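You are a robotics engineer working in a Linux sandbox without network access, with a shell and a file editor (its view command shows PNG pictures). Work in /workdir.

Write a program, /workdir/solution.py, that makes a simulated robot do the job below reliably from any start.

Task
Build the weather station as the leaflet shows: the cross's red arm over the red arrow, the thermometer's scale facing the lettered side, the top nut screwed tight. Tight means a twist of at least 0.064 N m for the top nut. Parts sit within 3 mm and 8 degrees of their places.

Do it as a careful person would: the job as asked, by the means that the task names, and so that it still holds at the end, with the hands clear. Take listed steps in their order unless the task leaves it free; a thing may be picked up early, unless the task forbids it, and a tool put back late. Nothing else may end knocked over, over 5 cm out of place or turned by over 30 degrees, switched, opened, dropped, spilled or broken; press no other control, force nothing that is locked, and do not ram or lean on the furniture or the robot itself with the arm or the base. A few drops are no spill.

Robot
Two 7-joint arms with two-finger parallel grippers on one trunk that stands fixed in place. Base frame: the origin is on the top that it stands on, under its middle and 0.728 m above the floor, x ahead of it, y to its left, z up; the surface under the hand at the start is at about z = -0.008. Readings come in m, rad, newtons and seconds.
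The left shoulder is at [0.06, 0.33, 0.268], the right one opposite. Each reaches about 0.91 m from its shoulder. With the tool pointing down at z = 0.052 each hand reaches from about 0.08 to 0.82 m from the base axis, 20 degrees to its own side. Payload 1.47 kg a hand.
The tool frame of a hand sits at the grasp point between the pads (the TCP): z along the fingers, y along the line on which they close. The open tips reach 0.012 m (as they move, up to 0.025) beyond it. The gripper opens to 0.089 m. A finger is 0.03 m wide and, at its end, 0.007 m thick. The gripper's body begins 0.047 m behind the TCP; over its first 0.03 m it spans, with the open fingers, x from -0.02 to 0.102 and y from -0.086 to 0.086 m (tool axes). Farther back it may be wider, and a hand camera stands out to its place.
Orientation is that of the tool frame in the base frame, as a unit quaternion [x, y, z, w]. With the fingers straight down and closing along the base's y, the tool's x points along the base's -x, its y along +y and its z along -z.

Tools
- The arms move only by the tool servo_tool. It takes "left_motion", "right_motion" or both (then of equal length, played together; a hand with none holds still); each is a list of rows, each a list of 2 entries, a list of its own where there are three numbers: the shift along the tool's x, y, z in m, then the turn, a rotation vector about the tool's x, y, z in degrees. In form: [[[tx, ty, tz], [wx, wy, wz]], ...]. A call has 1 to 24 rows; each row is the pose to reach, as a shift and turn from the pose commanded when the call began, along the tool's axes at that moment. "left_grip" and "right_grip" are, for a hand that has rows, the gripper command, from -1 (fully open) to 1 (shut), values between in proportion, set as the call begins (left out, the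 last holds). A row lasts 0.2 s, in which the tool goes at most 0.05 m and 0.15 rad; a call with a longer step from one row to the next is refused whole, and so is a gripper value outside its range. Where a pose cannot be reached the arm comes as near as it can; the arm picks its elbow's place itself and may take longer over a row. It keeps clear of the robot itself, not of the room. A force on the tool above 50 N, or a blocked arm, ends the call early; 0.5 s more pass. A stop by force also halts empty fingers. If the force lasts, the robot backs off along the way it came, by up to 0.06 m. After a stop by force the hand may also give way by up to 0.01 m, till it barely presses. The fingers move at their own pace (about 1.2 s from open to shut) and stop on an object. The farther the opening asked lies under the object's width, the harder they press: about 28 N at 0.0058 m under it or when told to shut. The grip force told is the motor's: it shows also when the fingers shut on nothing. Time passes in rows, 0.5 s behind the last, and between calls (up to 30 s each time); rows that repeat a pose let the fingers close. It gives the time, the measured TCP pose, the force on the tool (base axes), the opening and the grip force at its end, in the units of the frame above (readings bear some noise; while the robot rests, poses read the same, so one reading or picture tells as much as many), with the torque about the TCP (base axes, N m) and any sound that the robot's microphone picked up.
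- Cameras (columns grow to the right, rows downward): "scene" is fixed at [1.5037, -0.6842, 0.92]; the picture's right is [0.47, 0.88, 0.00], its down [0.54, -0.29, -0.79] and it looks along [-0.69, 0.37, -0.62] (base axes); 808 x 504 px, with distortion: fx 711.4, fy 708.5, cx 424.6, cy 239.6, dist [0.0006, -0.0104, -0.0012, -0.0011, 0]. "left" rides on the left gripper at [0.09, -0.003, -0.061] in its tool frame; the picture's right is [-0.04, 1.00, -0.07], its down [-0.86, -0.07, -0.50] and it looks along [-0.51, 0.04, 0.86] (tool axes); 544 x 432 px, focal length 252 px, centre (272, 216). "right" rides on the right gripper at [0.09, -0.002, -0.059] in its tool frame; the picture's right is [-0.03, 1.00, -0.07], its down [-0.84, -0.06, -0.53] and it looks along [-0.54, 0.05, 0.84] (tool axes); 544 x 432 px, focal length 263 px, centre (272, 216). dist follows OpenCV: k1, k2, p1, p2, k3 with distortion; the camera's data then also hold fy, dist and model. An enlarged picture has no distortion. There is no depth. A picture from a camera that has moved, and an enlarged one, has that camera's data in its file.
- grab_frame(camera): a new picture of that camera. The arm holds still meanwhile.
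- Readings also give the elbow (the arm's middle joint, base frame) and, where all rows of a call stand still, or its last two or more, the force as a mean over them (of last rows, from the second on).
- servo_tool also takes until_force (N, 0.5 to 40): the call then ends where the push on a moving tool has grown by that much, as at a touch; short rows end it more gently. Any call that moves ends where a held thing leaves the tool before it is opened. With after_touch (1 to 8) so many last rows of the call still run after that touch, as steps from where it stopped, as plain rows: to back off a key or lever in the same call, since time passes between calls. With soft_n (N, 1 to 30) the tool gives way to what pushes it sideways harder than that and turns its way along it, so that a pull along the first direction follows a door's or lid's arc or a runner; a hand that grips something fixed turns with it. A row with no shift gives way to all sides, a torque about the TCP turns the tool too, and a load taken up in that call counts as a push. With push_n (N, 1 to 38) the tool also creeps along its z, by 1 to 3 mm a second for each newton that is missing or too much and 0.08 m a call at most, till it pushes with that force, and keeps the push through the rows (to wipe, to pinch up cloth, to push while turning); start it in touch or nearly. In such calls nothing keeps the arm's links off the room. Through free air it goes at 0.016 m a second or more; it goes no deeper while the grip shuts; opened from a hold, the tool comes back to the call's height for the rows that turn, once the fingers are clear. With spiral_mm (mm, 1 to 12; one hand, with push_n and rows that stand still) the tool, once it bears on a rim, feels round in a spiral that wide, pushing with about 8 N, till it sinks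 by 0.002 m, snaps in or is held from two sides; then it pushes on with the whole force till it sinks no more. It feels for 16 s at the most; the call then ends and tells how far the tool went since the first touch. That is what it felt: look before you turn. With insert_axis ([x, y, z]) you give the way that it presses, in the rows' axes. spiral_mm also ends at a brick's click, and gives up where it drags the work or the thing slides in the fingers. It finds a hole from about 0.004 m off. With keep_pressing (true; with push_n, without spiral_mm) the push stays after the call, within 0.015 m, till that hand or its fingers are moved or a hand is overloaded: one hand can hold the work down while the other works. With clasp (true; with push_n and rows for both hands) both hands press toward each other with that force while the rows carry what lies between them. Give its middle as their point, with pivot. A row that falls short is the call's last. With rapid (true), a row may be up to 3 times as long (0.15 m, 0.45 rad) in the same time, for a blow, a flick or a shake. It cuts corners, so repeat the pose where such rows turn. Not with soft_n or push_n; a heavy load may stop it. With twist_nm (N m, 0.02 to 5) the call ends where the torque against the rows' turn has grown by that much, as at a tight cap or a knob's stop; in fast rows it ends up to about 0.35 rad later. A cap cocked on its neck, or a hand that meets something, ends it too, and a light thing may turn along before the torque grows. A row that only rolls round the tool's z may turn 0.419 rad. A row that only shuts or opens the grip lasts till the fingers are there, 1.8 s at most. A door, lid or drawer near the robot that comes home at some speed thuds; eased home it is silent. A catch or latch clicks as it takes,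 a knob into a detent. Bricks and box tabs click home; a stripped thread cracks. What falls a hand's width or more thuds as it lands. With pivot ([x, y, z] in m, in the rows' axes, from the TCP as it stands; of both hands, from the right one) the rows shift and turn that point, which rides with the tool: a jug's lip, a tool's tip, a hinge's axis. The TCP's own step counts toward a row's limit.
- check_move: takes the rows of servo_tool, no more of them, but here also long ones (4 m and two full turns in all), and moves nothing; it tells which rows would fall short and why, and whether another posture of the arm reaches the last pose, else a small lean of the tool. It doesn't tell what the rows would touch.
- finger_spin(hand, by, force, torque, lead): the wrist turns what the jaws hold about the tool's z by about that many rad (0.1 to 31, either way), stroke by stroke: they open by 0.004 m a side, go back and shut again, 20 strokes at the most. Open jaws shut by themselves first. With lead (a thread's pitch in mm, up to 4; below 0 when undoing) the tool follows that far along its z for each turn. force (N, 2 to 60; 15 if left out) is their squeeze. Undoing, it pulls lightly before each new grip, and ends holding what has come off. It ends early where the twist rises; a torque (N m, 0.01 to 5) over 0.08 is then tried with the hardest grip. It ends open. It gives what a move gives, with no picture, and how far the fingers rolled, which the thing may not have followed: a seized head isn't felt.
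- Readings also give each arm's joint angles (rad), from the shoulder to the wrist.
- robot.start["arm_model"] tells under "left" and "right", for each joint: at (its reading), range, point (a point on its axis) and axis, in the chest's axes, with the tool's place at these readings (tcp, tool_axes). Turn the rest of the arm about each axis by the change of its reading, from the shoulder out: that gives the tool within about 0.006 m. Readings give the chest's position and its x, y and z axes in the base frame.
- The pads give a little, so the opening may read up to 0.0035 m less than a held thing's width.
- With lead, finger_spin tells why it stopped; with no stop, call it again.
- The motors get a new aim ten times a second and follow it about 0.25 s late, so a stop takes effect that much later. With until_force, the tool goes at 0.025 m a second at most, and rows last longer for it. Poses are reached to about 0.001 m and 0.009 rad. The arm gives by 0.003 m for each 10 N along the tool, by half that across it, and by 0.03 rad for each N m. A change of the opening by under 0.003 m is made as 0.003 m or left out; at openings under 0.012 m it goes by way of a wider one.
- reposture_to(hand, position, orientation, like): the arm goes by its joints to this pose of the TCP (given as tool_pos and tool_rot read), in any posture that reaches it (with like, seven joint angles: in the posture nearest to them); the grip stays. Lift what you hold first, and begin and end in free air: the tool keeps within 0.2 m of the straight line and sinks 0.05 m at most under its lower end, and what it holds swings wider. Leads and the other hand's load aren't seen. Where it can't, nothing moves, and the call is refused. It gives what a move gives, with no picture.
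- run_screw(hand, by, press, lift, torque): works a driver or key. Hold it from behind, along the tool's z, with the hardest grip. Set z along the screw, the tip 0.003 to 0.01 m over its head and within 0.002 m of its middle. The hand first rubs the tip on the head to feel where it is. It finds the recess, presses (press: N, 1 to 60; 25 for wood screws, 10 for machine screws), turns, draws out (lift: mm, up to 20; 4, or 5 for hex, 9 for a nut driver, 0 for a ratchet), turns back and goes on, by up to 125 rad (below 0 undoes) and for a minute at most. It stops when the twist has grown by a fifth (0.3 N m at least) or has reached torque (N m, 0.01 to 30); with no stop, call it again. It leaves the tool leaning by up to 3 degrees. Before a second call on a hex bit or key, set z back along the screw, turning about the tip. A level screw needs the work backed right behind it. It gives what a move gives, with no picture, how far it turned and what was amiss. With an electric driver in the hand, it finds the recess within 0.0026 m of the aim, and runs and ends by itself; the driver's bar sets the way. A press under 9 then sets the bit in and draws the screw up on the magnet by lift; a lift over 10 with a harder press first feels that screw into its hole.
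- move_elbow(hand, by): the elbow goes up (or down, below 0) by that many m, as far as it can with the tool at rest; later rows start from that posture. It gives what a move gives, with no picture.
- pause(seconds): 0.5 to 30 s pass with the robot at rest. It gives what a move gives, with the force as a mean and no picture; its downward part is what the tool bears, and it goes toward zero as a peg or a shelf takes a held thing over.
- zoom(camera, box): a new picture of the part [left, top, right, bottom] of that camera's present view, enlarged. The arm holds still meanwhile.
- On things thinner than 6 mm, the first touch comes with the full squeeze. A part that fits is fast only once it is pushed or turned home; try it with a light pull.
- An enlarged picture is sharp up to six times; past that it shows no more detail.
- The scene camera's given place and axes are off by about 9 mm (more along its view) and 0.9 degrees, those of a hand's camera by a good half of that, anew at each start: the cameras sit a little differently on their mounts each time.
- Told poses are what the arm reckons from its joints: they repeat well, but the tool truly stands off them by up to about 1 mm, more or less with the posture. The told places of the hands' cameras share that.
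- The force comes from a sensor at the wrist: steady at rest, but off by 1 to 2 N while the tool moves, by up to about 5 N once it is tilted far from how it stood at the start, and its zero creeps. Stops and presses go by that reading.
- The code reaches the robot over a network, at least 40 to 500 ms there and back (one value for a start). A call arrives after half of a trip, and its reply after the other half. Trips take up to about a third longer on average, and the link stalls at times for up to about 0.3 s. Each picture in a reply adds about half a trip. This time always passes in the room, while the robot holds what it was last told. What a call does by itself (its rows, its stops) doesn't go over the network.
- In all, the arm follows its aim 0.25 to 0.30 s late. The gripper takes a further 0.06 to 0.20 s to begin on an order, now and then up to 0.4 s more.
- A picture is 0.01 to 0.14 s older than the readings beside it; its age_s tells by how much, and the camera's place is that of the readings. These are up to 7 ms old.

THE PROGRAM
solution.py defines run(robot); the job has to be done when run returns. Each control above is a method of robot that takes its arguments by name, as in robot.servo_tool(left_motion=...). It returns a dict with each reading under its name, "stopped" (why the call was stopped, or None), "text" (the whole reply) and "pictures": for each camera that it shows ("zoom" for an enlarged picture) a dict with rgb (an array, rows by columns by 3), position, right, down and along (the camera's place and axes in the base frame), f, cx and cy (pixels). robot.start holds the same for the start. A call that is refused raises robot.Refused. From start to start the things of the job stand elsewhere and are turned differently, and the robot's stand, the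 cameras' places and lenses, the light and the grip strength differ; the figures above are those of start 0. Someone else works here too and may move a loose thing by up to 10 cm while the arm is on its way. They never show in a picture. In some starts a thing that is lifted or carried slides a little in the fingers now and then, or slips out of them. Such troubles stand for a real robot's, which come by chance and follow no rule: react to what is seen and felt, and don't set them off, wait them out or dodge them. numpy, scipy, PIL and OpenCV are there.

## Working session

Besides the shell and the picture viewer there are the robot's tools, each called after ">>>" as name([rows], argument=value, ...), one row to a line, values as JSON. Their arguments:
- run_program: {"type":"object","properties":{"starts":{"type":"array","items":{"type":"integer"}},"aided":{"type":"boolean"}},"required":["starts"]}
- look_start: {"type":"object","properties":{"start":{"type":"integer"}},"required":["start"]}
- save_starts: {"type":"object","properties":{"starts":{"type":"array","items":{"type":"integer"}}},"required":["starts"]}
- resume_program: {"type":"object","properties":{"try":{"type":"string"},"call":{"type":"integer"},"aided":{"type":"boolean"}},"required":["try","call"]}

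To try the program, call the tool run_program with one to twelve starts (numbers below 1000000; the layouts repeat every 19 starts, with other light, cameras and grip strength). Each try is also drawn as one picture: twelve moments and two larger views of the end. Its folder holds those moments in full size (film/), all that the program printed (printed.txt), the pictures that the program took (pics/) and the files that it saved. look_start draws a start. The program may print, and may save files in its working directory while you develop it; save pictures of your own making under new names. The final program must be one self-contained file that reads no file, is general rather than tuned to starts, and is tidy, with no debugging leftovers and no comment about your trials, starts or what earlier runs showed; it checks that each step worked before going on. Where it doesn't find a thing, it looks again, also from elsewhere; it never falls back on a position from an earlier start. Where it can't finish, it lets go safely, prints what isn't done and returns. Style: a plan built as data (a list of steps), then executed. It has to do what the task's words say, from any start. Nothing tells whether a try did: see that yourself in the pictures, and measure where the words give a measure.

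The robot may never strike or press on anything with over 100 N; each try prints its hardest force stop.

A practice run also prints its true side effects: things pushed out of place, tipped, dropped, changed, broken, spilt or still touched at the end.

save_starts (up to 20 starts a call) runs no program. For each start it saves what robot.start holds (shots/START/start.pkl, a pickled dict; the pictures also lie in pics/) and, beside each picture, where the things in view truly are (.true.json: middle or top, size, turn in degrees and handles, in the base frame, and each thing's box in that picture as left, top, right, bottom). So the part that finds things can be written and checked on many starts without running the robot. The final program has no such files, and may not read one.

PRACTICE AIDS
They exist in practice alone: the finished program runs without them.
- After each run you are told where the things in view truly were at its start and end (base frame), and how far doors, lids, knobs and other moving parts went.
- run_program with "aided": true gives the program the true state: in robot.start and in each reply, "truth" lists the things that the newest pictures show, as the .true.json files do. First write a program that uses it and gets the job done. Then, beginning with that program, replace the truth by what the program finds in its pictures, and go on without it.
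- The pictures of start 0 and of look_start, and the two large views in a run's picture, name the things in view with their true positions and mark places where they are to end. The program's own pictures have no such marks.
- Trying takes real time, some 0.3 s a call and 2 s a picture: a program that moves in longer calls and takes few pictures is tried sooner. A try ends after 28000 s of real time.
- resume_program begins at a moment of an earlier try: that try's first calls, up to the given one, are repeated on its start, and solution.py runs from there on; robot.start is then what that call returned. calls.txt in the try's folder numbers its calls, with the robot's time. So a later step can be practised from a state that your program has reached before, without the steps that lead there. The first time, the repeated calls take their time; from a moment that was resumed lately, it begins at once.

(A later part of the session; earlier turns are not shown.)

View /workdir/dev/m6.png

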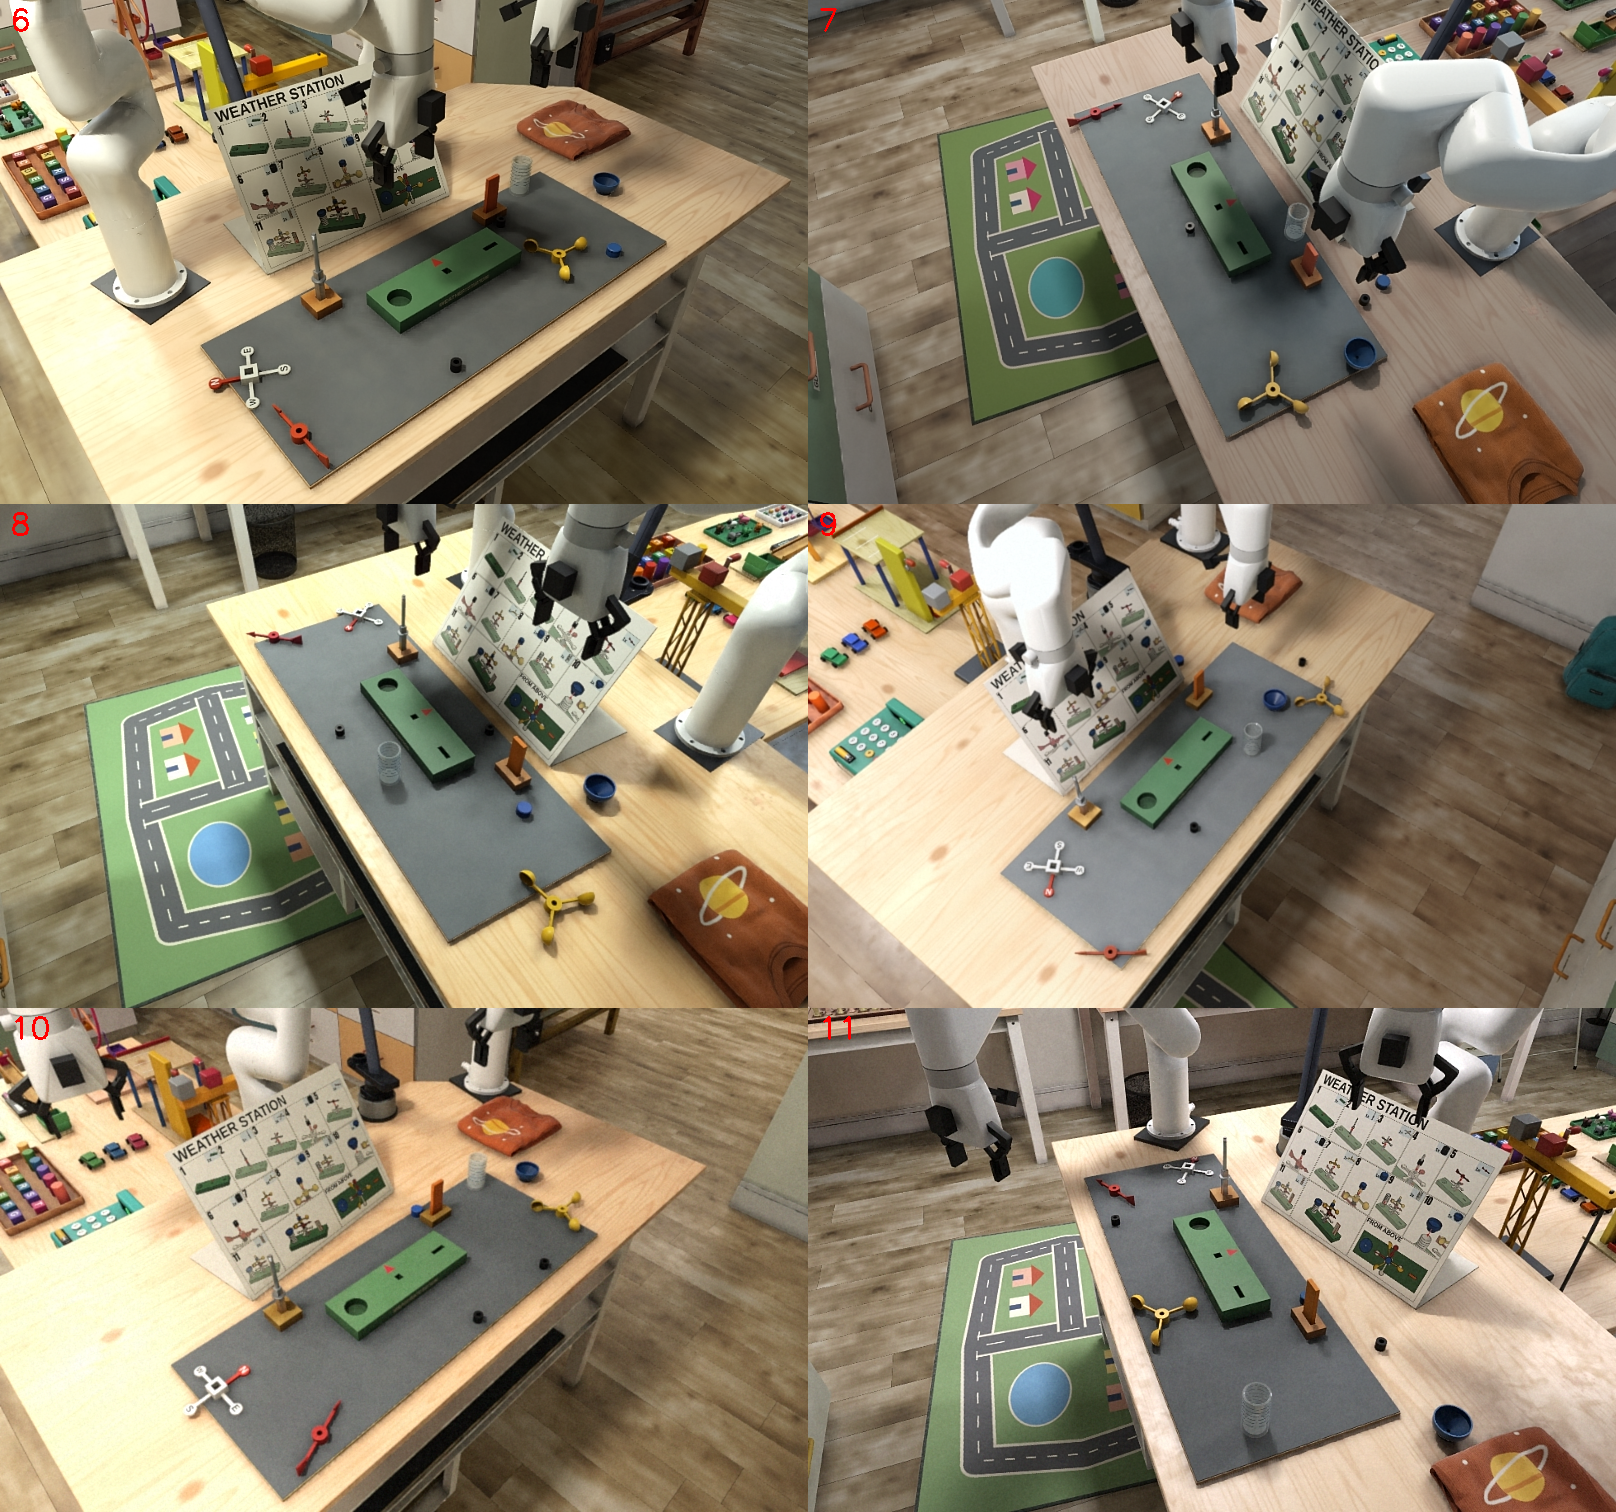

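View /workdir/dev/m12.png

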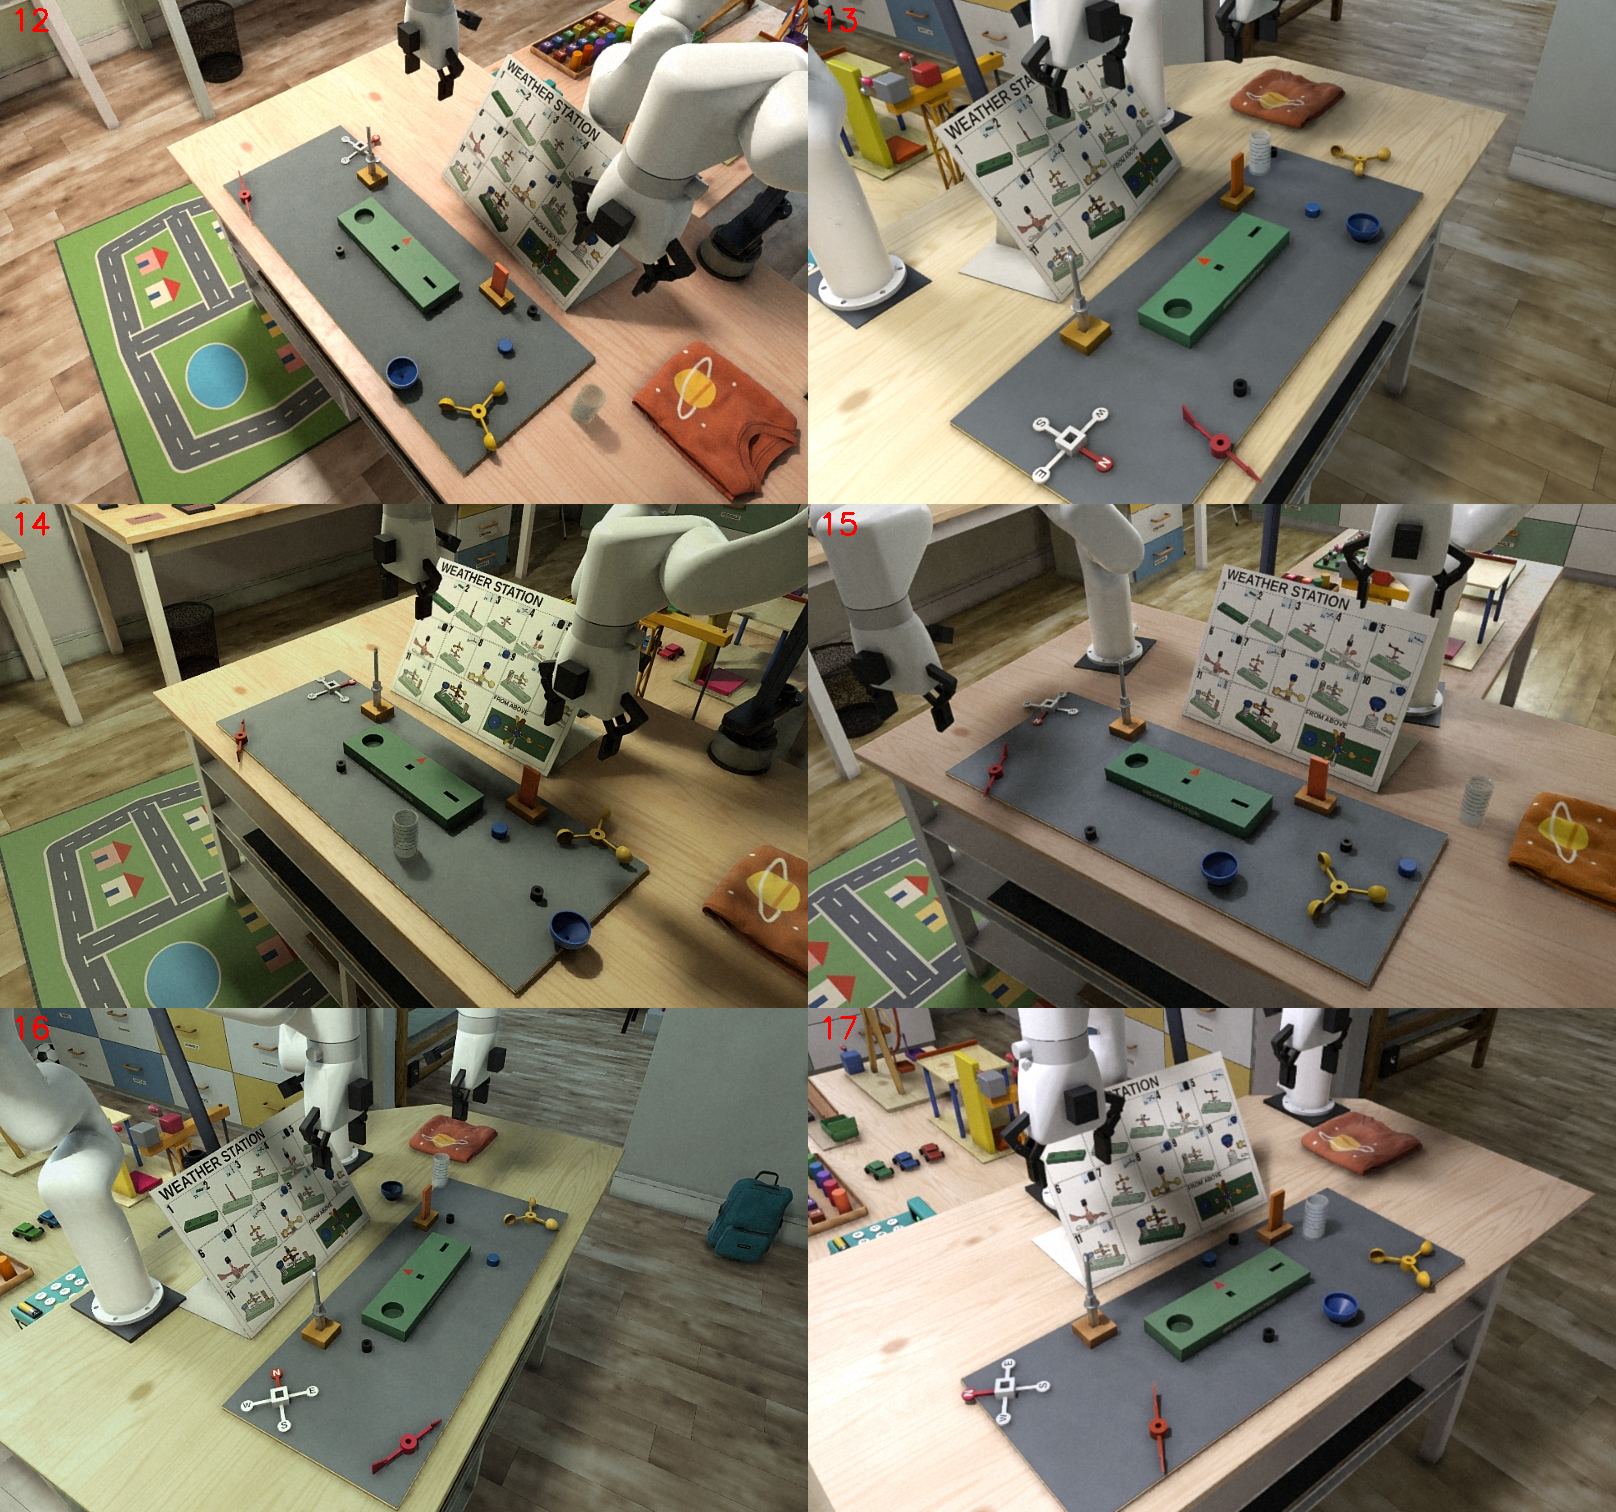

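```bash
cd /workdir; cat > solution.py <<'E'
import numpy as np, pickle
from PIL import Image
def run(robot):
    tr=robot.start['truth']
    print(type(tr))
    print(tr)
    import json
    r=robot.grab_frame(camera='scene')
    tr=r['truth']
    th=tr['things'] if isinstance(tr,dict) else tr
    for i,t in enumerate(th):
        print(t)
        if t['name'] in('grey work board','orange t-shirt'): continue
        b=t['box']
        cx,cy=(b[0]+b[2])/2,(b[1]+b[3])/2
        h=max((b[3]-b[1])/2+5,(b[2]-b[0])/2/1.6+5,30)
        r=robot.zoom(camera='scene',box=[int(cx-1.6*h),int(cy-h),int(cx+1.6*h),int(cy+h)])
        p=r['pictures']['zoom']
        print(t['name'],p['rgb'].shape,{k:v for k,v in p.items() if k!='rgb'},r['time'])
        Image.fromarray(p['rgb']).save(f"z_{i}_{t['name'].replace(' ','_')}.png")
        if t['name']=='leaflet':
            for k,(x0,y0) in enumerate([(0,0),(1,0),(0,1),(1,1)]):
                w=(b[2]-b[0])/2;hh=(b[3]-b[1])/2
                r=robot.zoom(camera='scene',box=[int(b[0]+x0*w-8),int(b[1]+y0*hh-8),int(b[0]+x0*w+w+8),int(b[1]+y0*hh+hh+8)])
                Image.fromarray(r['pictures']['zoom']['rgb']).save(f'leaf{k}.png')
E
```

```text
(no output)
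```

>>> run_program(starts=[15], aided=true)

```text
start 15: the program crashed; ended at 1 s after 1 calls; force stops 0; side effects: none; picture: runs/002_start15/film.png
truly, at the start (base frame, m): mast middle [0.344, -0.166, 0.084], turned 75.0 degrees; direction cross middle [0.321, -0.348, 0.013], turned -88.0 degrees; spacer middle [0.624, -0.101, 0.013], turned 69.0 degrees; wind vane middle [0.538, -0.33, 0.018], turned 16.0 degrees; spacer middle [0.527, 0.282, 0.013], turned 61.0 degrees; wind cup rotor middle [0.633, 0.281, 0.019], turned -24.0 degrees; rain tube middle [0.389, 0.459, 0.033], turned 142.0 degrees; rain funnel middle [0.645, 0.119, 0.02], turned -93.0 degrees; thermometer middle [0.442, 0.216, 0.054], turned -104.0 degrees; top nut middle [0.546, 0.374, 0.013], turned 83.0 degrees; leaflet middle [0.221, 0.136, 0.129], turned 73.0 degrees; grey work board middle [0.5, 0.0, 0.01], turned 76.0 degrees; weather station base middle [0.481, 0.005, 0.019], turned 76.0 degrees
truly, at the end (base frame, m): mast middle [0.344, -0.166, 0.084], turned 75.0 degrees; direction cross middle [0.321, -0.348, 0.013], turned -88.0 degrees; spacer middle [0.624, -0.101, 0.013], turned 69.0 degrees; wind vane middle [0.538, -0.33, 0.018], turned 16.0 degrees; spacer middle [0.527, 0.282, 0.013], turned 61.0 degrees; wind cup rotor middle [0.633, 0.281, 0.019], turned -24.0 degrees; rain tube middle [0.389, 0.459, 0.033], turned 142.0 degrees; rain funnel middle [0.645, 0.119, 0.02], turned -93.0 degrees; thermometer middle [0.442, 0.216, 0.054], turned -104.0 degrees; top nut middle [0.546, 0.374, 0.013], turned 83.0 degrees; leaflet middle [0.221, 0.136, 0.129], turned 73.0 degrees; grey work board middle [0.5, 0.0, 0.01], turned 76.0 degrees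; weather station base middle [0.481, 0.005, 0.019], turned 76.0 degrees
<class 'list'>
[{'name': 'mast', 'centre': [0.344, -0.166, 0.084], 'size': [0.024, 0.024, 0.15], 'yaw': 75.0, 'tilt': 0, 'foot_top_z': [0.009, 0.159]}, {'name': 'direction cross', 'centre': [0.321, -0.348, 0.013], 'size': [0.122, 0.122, 0.016], 'yaw': -88.0, 'tilt': 0, 'foot_top_z': [0.005, 0.021]}, {'name': 'spacer', 'centre': [0.624, -0.101, 0.013], 'size': [0.018, 0.018, 0.016], 'yaw': 69.0, 'tilt': 0, 'foot_top_z': [0.005, 0.021]}, {'name': 'wind vane', 'centre': [0.538, -0.33, 0.018], 'size': [0.133, 0.024, 0.026], 'yaw': 16.0, 'tilt': 0, 'foot_top_z': [0.005, 0.031]}, {'name': 'spacer', 'centre': [0.527, 0.282, 0.013], 'size': [0.018, 0.018, 0.016], 'yaw': 61.0, 'tilt': 0, 'foot_top_z': [0.005, 0.021]}, {'name': 'wind cup rotor', 'centre': [0.633, 0.281, 0.019], 'size': [0.106, 0.118, 0.028], 'yaw': -24.0, 'tilt': 0, 'foot_top_z': [0.005, 0.033]}, {'name': 'rain tube', 'centre': [0.389, 0.459, 0.033], 'size': [0.04, 0.04, 0.075], 'yaw': 142.0, 'tilt': 0, 'foot_top_z': [-0.004, 0.071]}, {'name': 'rain funnel', 'centre': [0.645, 0.119, 0.02], 'size': [0.055, 0.052, 0.031], 'yaw': -93.0, 'tilt': 0, 'foot_top_z': [0.005, 0.036]}, {'name': 'thermometer', 'centre': [0.442, 0.216, 0.054], 'size': [0.03, 0.008, 0.09], 'yaw': -104.0, 'tilt': 0, 'foot_top_z': [0.009, 0.099]}, {'name': 'top nut', 'centre': [0.546, 0.374, 0.013], 'size': [0.026, 0.026, 0.016], 'yaw': 83.0, 'tilt': 0, 'foot_top_z': [0.005, 0.021]}, {'name': 'leaflet', 'centre': [0.221, 0.136, 0.129], 'size': [0.42, 0.193, 0.265], 'yaw': 73.0, 'tilt': 0, 'foot_top_z': [-0.004, 0.261]}, {'name': 'grey work board', 'centre': [0.5, 0.0, 0.01], 'size': [0.8, 0.32, 0.029], 'yaw': 76.0, 'tilt': 0, 'foot_top_z': [-0.004, 0.025]}, {'name': 'weather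 station base', 'centre': [0.481, 0.005, 0.019], 'size': [0.28, 0.09, 0.028], 'yaw': 76.0, 'tilt': 0, 'foot_top_z': [0.005, 0.033]}]
{'name': 'mast', 'centre': [0.344, -0.166, 0.084], 'size': [0.024, 0.024, 0.15], 'yaw': 75.0, 'tilt': 0, 'foot_top_z': [0.009, 0.159]}
Traceback (most recent call last):
  File "solution.py", line 14, in run
    b=t['box']
      ~^^^^^^^
KeyError: 'box'
```

```bash
cd /workdir; cat > solution.py <<'E'
import numpy as np, pickle, json
from PIL import Image
def run(robot):
    th=json.load(open('/workdir/shots/15/pics/000_scene.true.json'))['things']
    for i,t in enumerate(th):
        if t['name'] in('grey work board','orange t-shirt'): continue
        b=t['box']
        cx,cy=(b[0]+b[2])/2,(b[1]+b[3])/2
        h=max((b[3]-b[1])/2+5,(b[2]-b[0])/2/1.6+5,30)
        r=robot.zoom(camera='scene',box=[int(cx-1.6*h),int(cy-h),int(cx+1.6*h),int(cy+h)])
        p=r['pictures']['zoom']
        print(t['name'],p['rgb'].shape,[int(cx-1.6*h),int(cy-h),int(cx+1.6*h),int(cy+h)],{k:v for k,v in p.items() if k!='rgb'},r.keys())
        Image.fromarray(p['rgb']).save(f"z_{i}_{t['name'].replace(' ','_')}.png")
        if t['name']=='leaflet':
            for k,(x0,y0) in enumerate([(0,0),(1,0),(0,1),(1,1)]):
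                w=(b[2]-b[0])/2;hh=(b[3]-b[1])/2
                r=robot.zoom(camera='scene',box=[int(b[0]+x0*w-8),int(b[1]+y0*hh-8),int(b[0]+x0*w+w+8),int(b[1]+y0*hh+hh+8)])
                Image.fromarray(r['pictures']['zoom']['rgb']).save(f'leaf{k}.png')
E
```

```text
(no output)
```

>>> run_program(starts=[15], aided=true)

```text
start 15: the program ran to its end; ended at 11 s after 16 calls; force stops 0; side effects: none; picture: runs/003_start15/film.png
truly, at the start (base frame, m): mast middle [0.344, -0.166, 0.084], turned 75.0 degrees; direction cross middle [0.321, -0.348, 0.013], turned -88.0 degrees; spacer middle [0.624, -0.101, 0.013], turned 69.0 degrees; wind vane middle [0.538, -0.33, 0.018], turned 16.0 degrees; spacer middle [0.527, 0.282, 0.013], turned 61.0 degrees; wind cup rotor middle [0.633, 0.281, 0.019], turned -24.0 degrees; rain tube middle [0.389, 0.459, 0.033], turned 142.0 degrees; rain funnel middle [0.645, 0.119, 0.02], turned -93.0 degrees; thermometer middle [0.442, 0.216, 0.054], turned -104.0 degrees; top nut middle [0.546, 0.374, 0.013], turned 83.0 degrees; leaflet middle [0.221, 0.136, 0.129], turned 73.0 degrees; grey work board middle [0.5, 0.0, 0.01], turned 76.0 degrees; weather station base middle [0.481, 0.005, 0.019], turned 76.0 degrees
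truly, at the end (base frame, m): mast middle [0.344, -0.166, 0.084], turned 75.0 degrees; direction cross middle [0.321, -0.348, 0.013], turned -88.0 degrees; spacer middle [0.624, -0.101, 0.013], turned 69.0 degrees; wind vane middle [0.538, -0.33, 0.018], turned 16.0 degrees; spacer middle [0.527, 0.282, 0.013], turned 61.0 degrees; wind cup rotor middle [0.633, 0.281, 0.019], turned -24.0 degrees; rain tube middle [0.389, 0.459, 0.033], turned 142.0 degrees; rain funnel middle [0.645, 0.119, 0.02], turned -93.0 degrees; thermometer middle [0.442, 0.216, 0.054], turned -104.0 degrees; top nut middle [0.546, 0.374, 0.013], turned 83.0 degrees; leaflet middle [0.221, 0.136, 0.129], turned 73.0 degrees; grey work board middle [0.5, 0.0, 0.01], turned 76.0 degrees; weather station base middle [0.481, 0.005, 0.019], turned 76.0 degrees
ng': array([-0.753 , -0.2673, -0.6013]), 'f': 4351.0, 'cx': -476.9, 'cy': -595.8, 'age_s': 0.055} dict_keys(['stopped', 'text', '6.49 times; it has an f, cx and cy of its own', 'truth', 'pictures'])
rain tube (507, 808, 3) [617, 266, 718, 329] {'position': array([1.2807, 0.3414, 0.7497]), 'right': array([-0.3345,  0.9424,  0.    ]), 'down': array([ 0.5666,  0.2011, -0.7991]), 'along': array([-0.753 , -0.2673, -0.6013]), 'f': 5394.4, 'cx': -1716.5, 'cy': -119.6, 'age_s': 0.04} dict_keys(['stopped', 'text', '8.05 times; it has an f, cx and cy of its own', 'truth', 'pictures'])
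rain funnel (507, 808, 3) [363, 334, 459, 394] {'position': array([1.2807, 0.3414, 0.7497]), 'right': array([-0.3345,  0.9424,  0.    ]), 'down': array([ 0.5666,  0.2011, -0.7991]), 'along': array([-0.753 , -0.2673, -0.6013]), 'f': 5644.5, 'cx': 335.9, 'cy': -698.4, 'age_s': 0.048} dict_keys(['stopped', 'text', '8.42 times; it has an f, cx and cy of its own', 'truth', 'pictures'])
thermometer (507, 808, 3) [462, 245, 558, 305] {'position': array([1.2807, 0.3414, 0.7497]), 'right': array([-0.3345,  0.9424,  0.    ]), 'down': array([ 0.5666,  0.2011, -0.7991]), 'along': array([-0.753 , -0.2673, -0.6013]), 'f': 5654.0, 'cx': -498.6, 'cy': 50.7, 'age_s': 0.023} dict_keys(['stopped', 'text', '8.44 times; it has an f, cx and cy of its own', 'truth', 'pictures'])
top nut (507, 808, 3) [551, 334, 647, 394] {'position': array([1.2807, 0.3414, 0.7497]), 'right': array([-0.3345,  0.9424,  0.    ]), 'down': array([ 0.5666,  0.2011, -0.7991]), 'along': array([-0.753 , -0.2673, -0.6013]), 'f': 5654.0, 'cx': -1244.6, 'cy': -697.7, 'age_s': 0.054} dict_keys(['stopped', 'text', '8.44 times; it has an f, cx and cy of its own', 'truth', 'pictures'])
leaflet (507, 808, 3) [310, 55, 694, 295] {'position': array([1.2807, 0.3414, 0.7497]), 'right': array([-0.3345,  0.9424,  0.    ]), 'down': array([ 0.5666,  0.2011, -0.7991]), 'along': array([-0.753 , -0.2673, -0.6013]), 'f': 1414.0, 'cx': 196.2, 'cy': 413.7, 'age_s': 0.056} dict_keys(['stopped', 'text', '2.11 times; it has an f, cx and cy of its own', 'truth', 'pictures'])
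weather station base (507, 808, 3) [288, 229, 473, 344] {'position': array([1.2807, 0.3414, 0.7497]), 'right': array([-0.3345,  0.9424,  0.    ]), 'down': array([ 0.5666,  0.2011, -0.7991]), 'along': array([-0.753 , -0.2673, -0.6013]), 'f': 2926.4, 'cx': 501.9, 'cy': 98.3, 'age_s': 0.039} dict_keys(['stopped', 'text', '4.37 times; it has an f, cx and cy of its own', 'truth', 'pictures'])
```

```bash
cd /workdir; ls -R runs/003_start15 | head -60; cat runs/003_start15/calls.txt | cut -c1-150 | head; python3 -c "
from PIL import Image
import numpy as np,glob
d='runs/003_start15/'
ims=[Image.open(d+f'leaf{k}.png') for k in range(4)]
print([i.size for i in ims])
W=max(i.size[0] for i in ims);H=max(i.size[1] for i in ims)
m=Image.new('RGB',(2*W,2*H))
for k,i in enumerate(ims): m.paste(i,((k%2)*W,(k//2)*H))
m.save('dev/leaf.png')
fs=sorted(glob.glob(d+'z_*'))
fs=[f for f in fs if 'leaf' not in f and 'z_4' not in f]
m=Image.new('RGB',(3*606,4*380))
for k,f in enumerate(fs): m.paste(Image.open(f).resize((606,380),Image.LANCZOS),((k%3)*606,(k//3)*380))
m.save('dev/parts.png')
"
```

```text
runs/003_start15:
calls.txt
film
film.png
leaf0.png
leaf1.png
leaf2.png
leaf3.png
pics
printed.txt
solution.py
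z_0_mast.png
z_10_leaflet.png
z_12_weather_station_base.png
z_1_direction_cross.png
z_2_spacer.png
z_3_wind_vane.png
z_4_spacer.png
z_5_wind_cup_rotor.png
z_6_rain_tube.png
z_7_rain_funnel.png
z_8_thermometer.png
z_9_top_nut.png

runs/003_start15/film:
00_0s.png
01_0s.png
02_5s.png
03_5s.png
04_5s.png
05_5s.png
06_11s.png
07_11s.png
08_11s.png
09_11s.png
10_11s.png
11_11s.png

runs/003_start15/pics:
000_left.json
000_left.png
000_right.json
000_right.png
000_scene.json
000_scene.png
001_zoom.json
001_zoom.png
002_zoom.json
002_zoom.png
003_zoom.json
003_zoom.png
004_zoom.json
004_zoom.png
005_zoom.json
005_zoom.png
006_zoom.json
006_zoom.png
007_zoom.json
007_zoom.png
008_zoom.json
1 0.2 s zoom
2 0.9 s zoom
3 1.6 s zoom
4 2.4 s zoom
5 3.1 s zoom
6 3.8 s zoom
7 4.6 s zoom
8 5.3 s zoom
9 6.1 s zoom
10 6.8 s zoom
[(808, 507), (808, 507), (808, 507), (808, 507)]
```

View /workdir/dev/leaf.png

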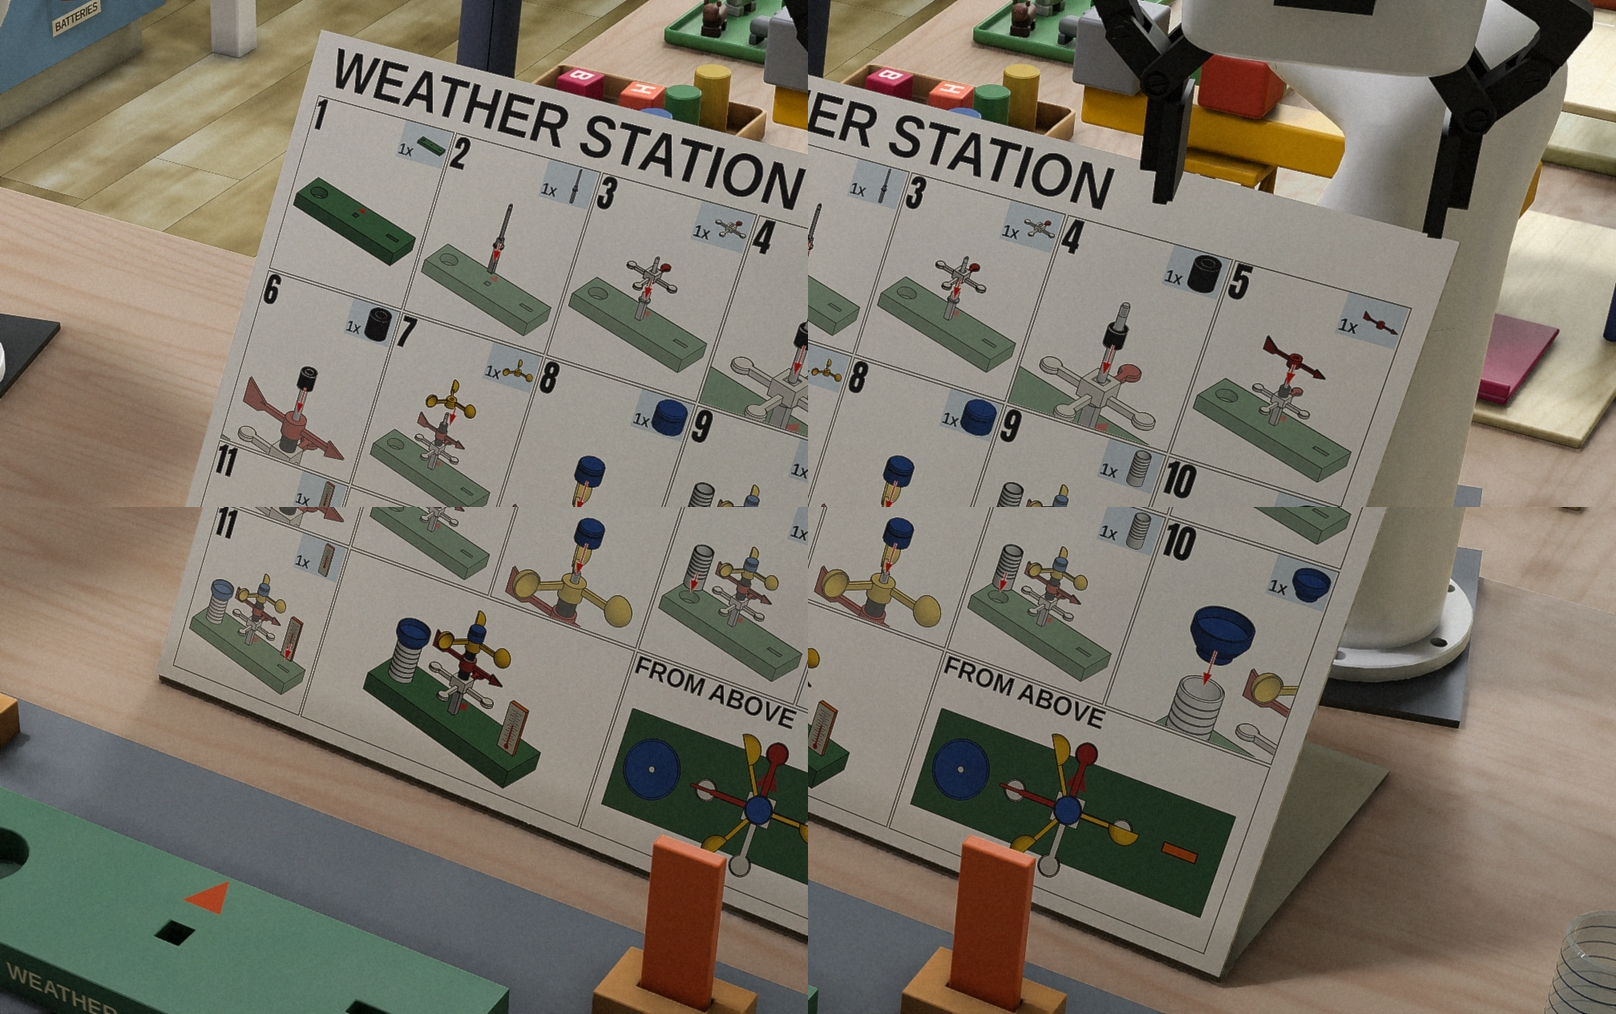

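View /workdir/dev/parts.png

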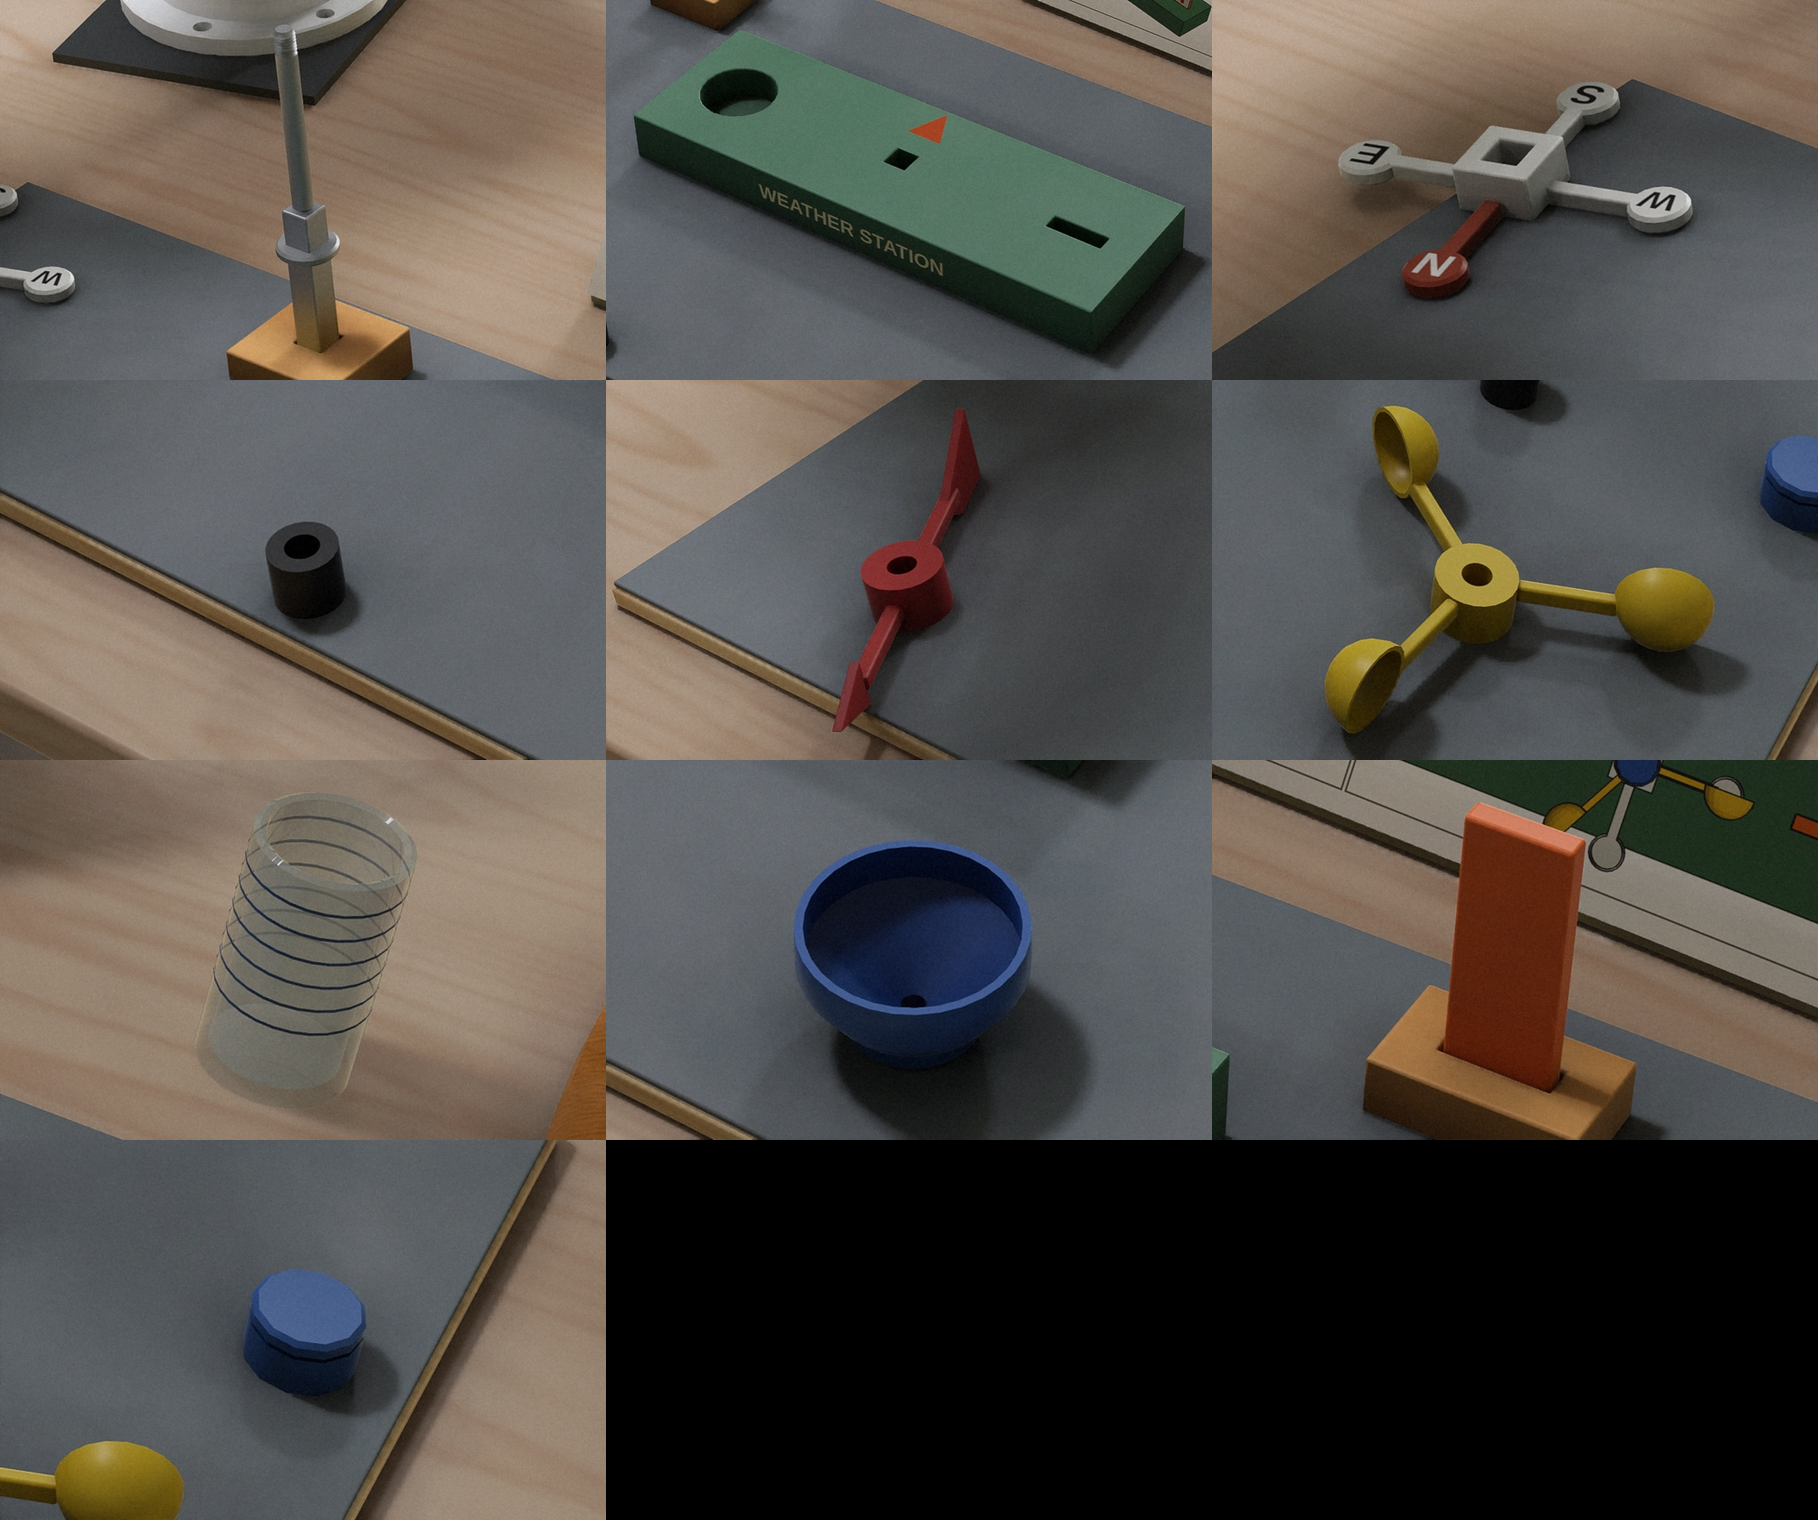

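>>> save_starts(starts=[19,20,37,38,56,1000,1001,54321])

```text
shots/19: start.pkl, pics/000_scene.true.json, pics/000_right.true.json, pics/000_left.true.json
shots/20: start.pkl, pics/000_scene.true.json, pics/000_right.true.json, pics/000_left.true.json
shots/37: start.pkl, pics/000_scene.true.json, pics/000_right.true.json, pics/000_left.true.json
shots/38: start.pkl, pics/000_scene.true.json, pics/000_right.true.json, pics/000_left.true.json
shots/56: start.pkl, pics/000_scene.true.json, pics/000_right.true.json, pics/000_left.true.json
shots/1000: start.pkl, pics/000_scene.true.json, pics/000_right.true.json, pics/000_left.true.json
shots/1001: start.pkl, pics/000_scene.true.json, pics/000_right.true.json, pics/000_left.true.json
shots/54321: start.pkl, pics/000_scene.true.json, pics/000_right.true.json, pics/000_left.true.json
```

```bash
cd /workdir; python3 -c "
import pickle,numpy as np,cv2,json
for s in [0,19,38,1,20,18,37,56,1000,12,54321]:
    d=pickle.load(open(f'shots/{s}/start.pkl','rb'))
    print(s,s%19,d['left_tool_pos'],d['right_tool_pos'],d['pictures']['scene']['position'],d['pictures']['scene']['f'],d['pictures']['left']['f'],d['pictures']['left']['rgb'].shape,d['pictures']['scene']['rgb'].shape)
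    t=json.load(open(f'shots/{s}/pics/000_scene.true.json'))['things']
    print('   ',[(x['name'][-6:],x.get('centre'),x.get('yaw'),x.get('tilt')) for x in t if x['name'] in ('mast','wind cup rotor','rain funnel','thermometer','weather station base')], [x.get('size') for x in t][:2])
"
```

```text
0 0 [0.3854, 0.0699, 0.2889] [0.3799, -0.264, 0.3422] [ 1.5037 -0.6842  0.92  ] 711.4 252.3 (432, 544, 3) (504, 808, 3)
    [('mast', [0.3, -0.055, 0.08], -178.0, 0), (' rotor', [0.897, -0.17, 0.015], -44.0, 0), ('funnel', [0.769, -0.042, 0.016], 95.0, 0), ('ometer', [0.689, 0.009, 0.05], -169.0, 0), ('n base', [0.512, -0.111, 0.015], 9.0, 0)] [[0.024, 0.024, 0.15], [0.122, 0.122, 0.016]]
19 0 [0.3746, 0.116, 0.3443] [0.3702, -0.2773, 0.3426] [ 1.2456 -0.6094  1.181 ] 663.8 260.0 (432, 544, 3) (504, 808, 3)
    [('mast', [0.3, -0.055, 0.08], -178.0, 0), (' rotor', [0.897, -0.17, 0.015], -44.0, 0), ('funnel', [0.769, -0.042, 0.016], 95.0, 0), ('ometer', [0.689, 0.009, 0.05], -169.0, 0), ('n base', [0.512, -0.111, 0.015], 9.0, 0)] [[0.024, 0.024, 0.15], [0.122, 0.122, 0.016]]
38 0 [0.4462, 0.1227, 0.2719] [0.3438, -0.1876, 0.3497] [ 1.3846 -0.6567  1.0414] 676.9 212.9 (432, 544, 3) (504, 808, 3)
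    [('mast', [0.3, -0.055, 0.08], -178.0, 0), (' rotor', [0.897, -0.17, 0.015], -44.0, 0), ('funnel', [0.769, -0.042, 0.016], 95.0, 0), ('ometer', [0.689, 0.009, 0.05], -169.0, 0), ('n base', [0.512, -0.111, 0.015], 9.0, 0)] [[0.024, 0.024, 0.15], [0.122, 0.122, 0.016]]
1 1 [0.4577, -0.0683, 0.2266] [0.3536, -0.5411, 0.3226] [ 0.9474 -0.8377  0.9843] 606.5 248.3 (432, 544, 3) (504, 808, 3)
    [('mast', [0.4, -0.563, 0.081], -100.0, 0), (' rotor', [0.674, 0.008, 0.016], -10.0, 0), ('funnel', [0.438, -0.022, 0.018], 75.0, 0), ('ometer', [0.418, -0.169, 0.051], -93.0, 0), ('n base', [0.499, -0.368, 0.016], 87.0, 0)] [[0.024, 0.024, 0.15], [0.122, 0.122, 0.016]]
20 1 [0.4617, -0.0303, 0.3493] [0.3598, -0.5181, 0.2469] [ 0.8681 -0.9478  0.937 ] 561.9 212.8 (432, 544, 3) (504, 808, 3)
    [('mast', [0.4, -0.563, 0.081], -100.0, 0), (' rotor', [0.674, 0.008, 0.016], -10.0, 0), ('funnel', [0.438, -0.022, 0.018], 75.0, 0), ('ometer', [0.418, -0.169, 0.051], -93.0, 0), ('n base', [0.499, -0.368, 0.016], 87.0, 0)] [[0.024, 0.024, 0.15], [0.122, 0.122, 0.016]]
18 18 [0.3814, 0.2625, 0.2926] [0.4412, -0.141, 0.2922] [1.0732 0.5655 0.8266] 697.4 261.3 (432, 544, 3) (504, 808, 3)
    [('mast', [0.426, -0.236, 0.08], -172.0, 0), (' rotor', [0.612, 0.257, 0.015], -169.0, 0), ('funnel', [0.351, 0.332, 0.013], -126.0, 58), ('ometer', [0.426, 0.159, 0.05], -90.0, 0), ('n base', [0.516, -0.036, 0.015], 90.0, 0)] [[0.024, 0.024, 0.15], [0.122, 0.122, 0.016]]
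37 18 [0.3976, 0.2366, 0.3118] [0.3734, -0.1178, 0.2961] [ 1.1591 -0.6431  0.6876] 711.4 232.4 (432, 544, 3) (504, 808, 3)
    [('mast', [0.426, -0.236, 0.08], -172.0, 0), (' rotor', [0.612, 0.257, 0.015], -169.0, 0), ('funnel', [0.351, 0.332, 0.013], -126.0, 58), ('ometer', [0.426, 0.159, 0.05], -90.0, 0), ('n base', [0.516, -0.036, 0.015], 90.0, 0)] [[0.024, 0.024, 0.15], [0.122, 0.122, 0.016]]
56 18 [0.4511, 0.2862, 0.26] [0.455, -0.084, 0.2718] [ 1.0461 -0.6624  0.7648] 648.2 213.0 (432, 544, 3) (504, 808, 3)
    [('mast', [0.426, -0.236, 0.08], -172.0, 0), (' rotor', [0.612, 0.257, 0.015], -169.0, 0), ('funnel', [0.351, 0.332, 0.013], -126.0, 58), ('ometer', [0.426, 0.159, 0.05], -90.0, 0), ('n base', [0.516, -0.036, 0.015], 90.0, 0)] [[0.024, 0.024, 0.15], [0.122, 0.122, 0.016]]
1000 12 [0.3885, -0.053, 0.3206] [0.4128, -0.4708, 0.2985] [1.0178 0.2599 0.7583] 582.1 252.4 (432, 544, 3) (504, 808, 3)
    [('mast', [0.451, -0.605, 0.079], -88.0, 0), (' rotor', [0.602, -0.057, 0.014], -168.0, 0), ('funnel', [0.678, -0.182, 0.015], -126.0, 0), ('ometer', [0.436, -0.21, 0.049], -88.0, 0), ('n base', [0.533, -0.402, 0.014], 92.0, 0)] [[0.024, 0.024, 0.15], [0.122, 0.122, 0.016]]
12 12 [0.4623, -0.0241, 0.3485] [0.3674, -0.5183, 0.2818] [0.9099 0.1594 0.9085] 561.8 235.7 (432, 544, 3) (504, 808, 3)
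    [('mast', [0.451, -0.605, 0.079], -88.0, 0), (' rotor', [0.602, -0.057, 0.014], -168.0, 0), ('funnel', [0.678, -0.182, 0.015], -126.0, 0), ('ometer', [0.436, -0.21, 0.049], -88.0, 0), ('n base', [0.533, -0.402, 0.014], 92.0, 0)] [[0.024, 0.024, 0.15], [0.122, 0.122, 0.016]]
54321 0 [0.3793, 0.0982, 0.3232] [0.4542, -0.2812, 0.2598] [ 1.3704 -0.2906  0.6369] 535.7 261.6 (432, 544, 3) (504, 808, 3)
    [('mast', [0.3, -0.055, 0.08], -178.0, 0), (' rotor', [0.897, -0.17, 0.015], -44.0, 0), ('funnel', [0.769, -0.042, 0.016], 95.0, 0), ('ometer', [0.689, 0.009, 0.05], -169.0, 0), ('n base', [0.512, -0.111, 0.015], 9.0, 0)] [[0.024, 0.024, 0.15], [0.122, 0.122, 0.016]]
```

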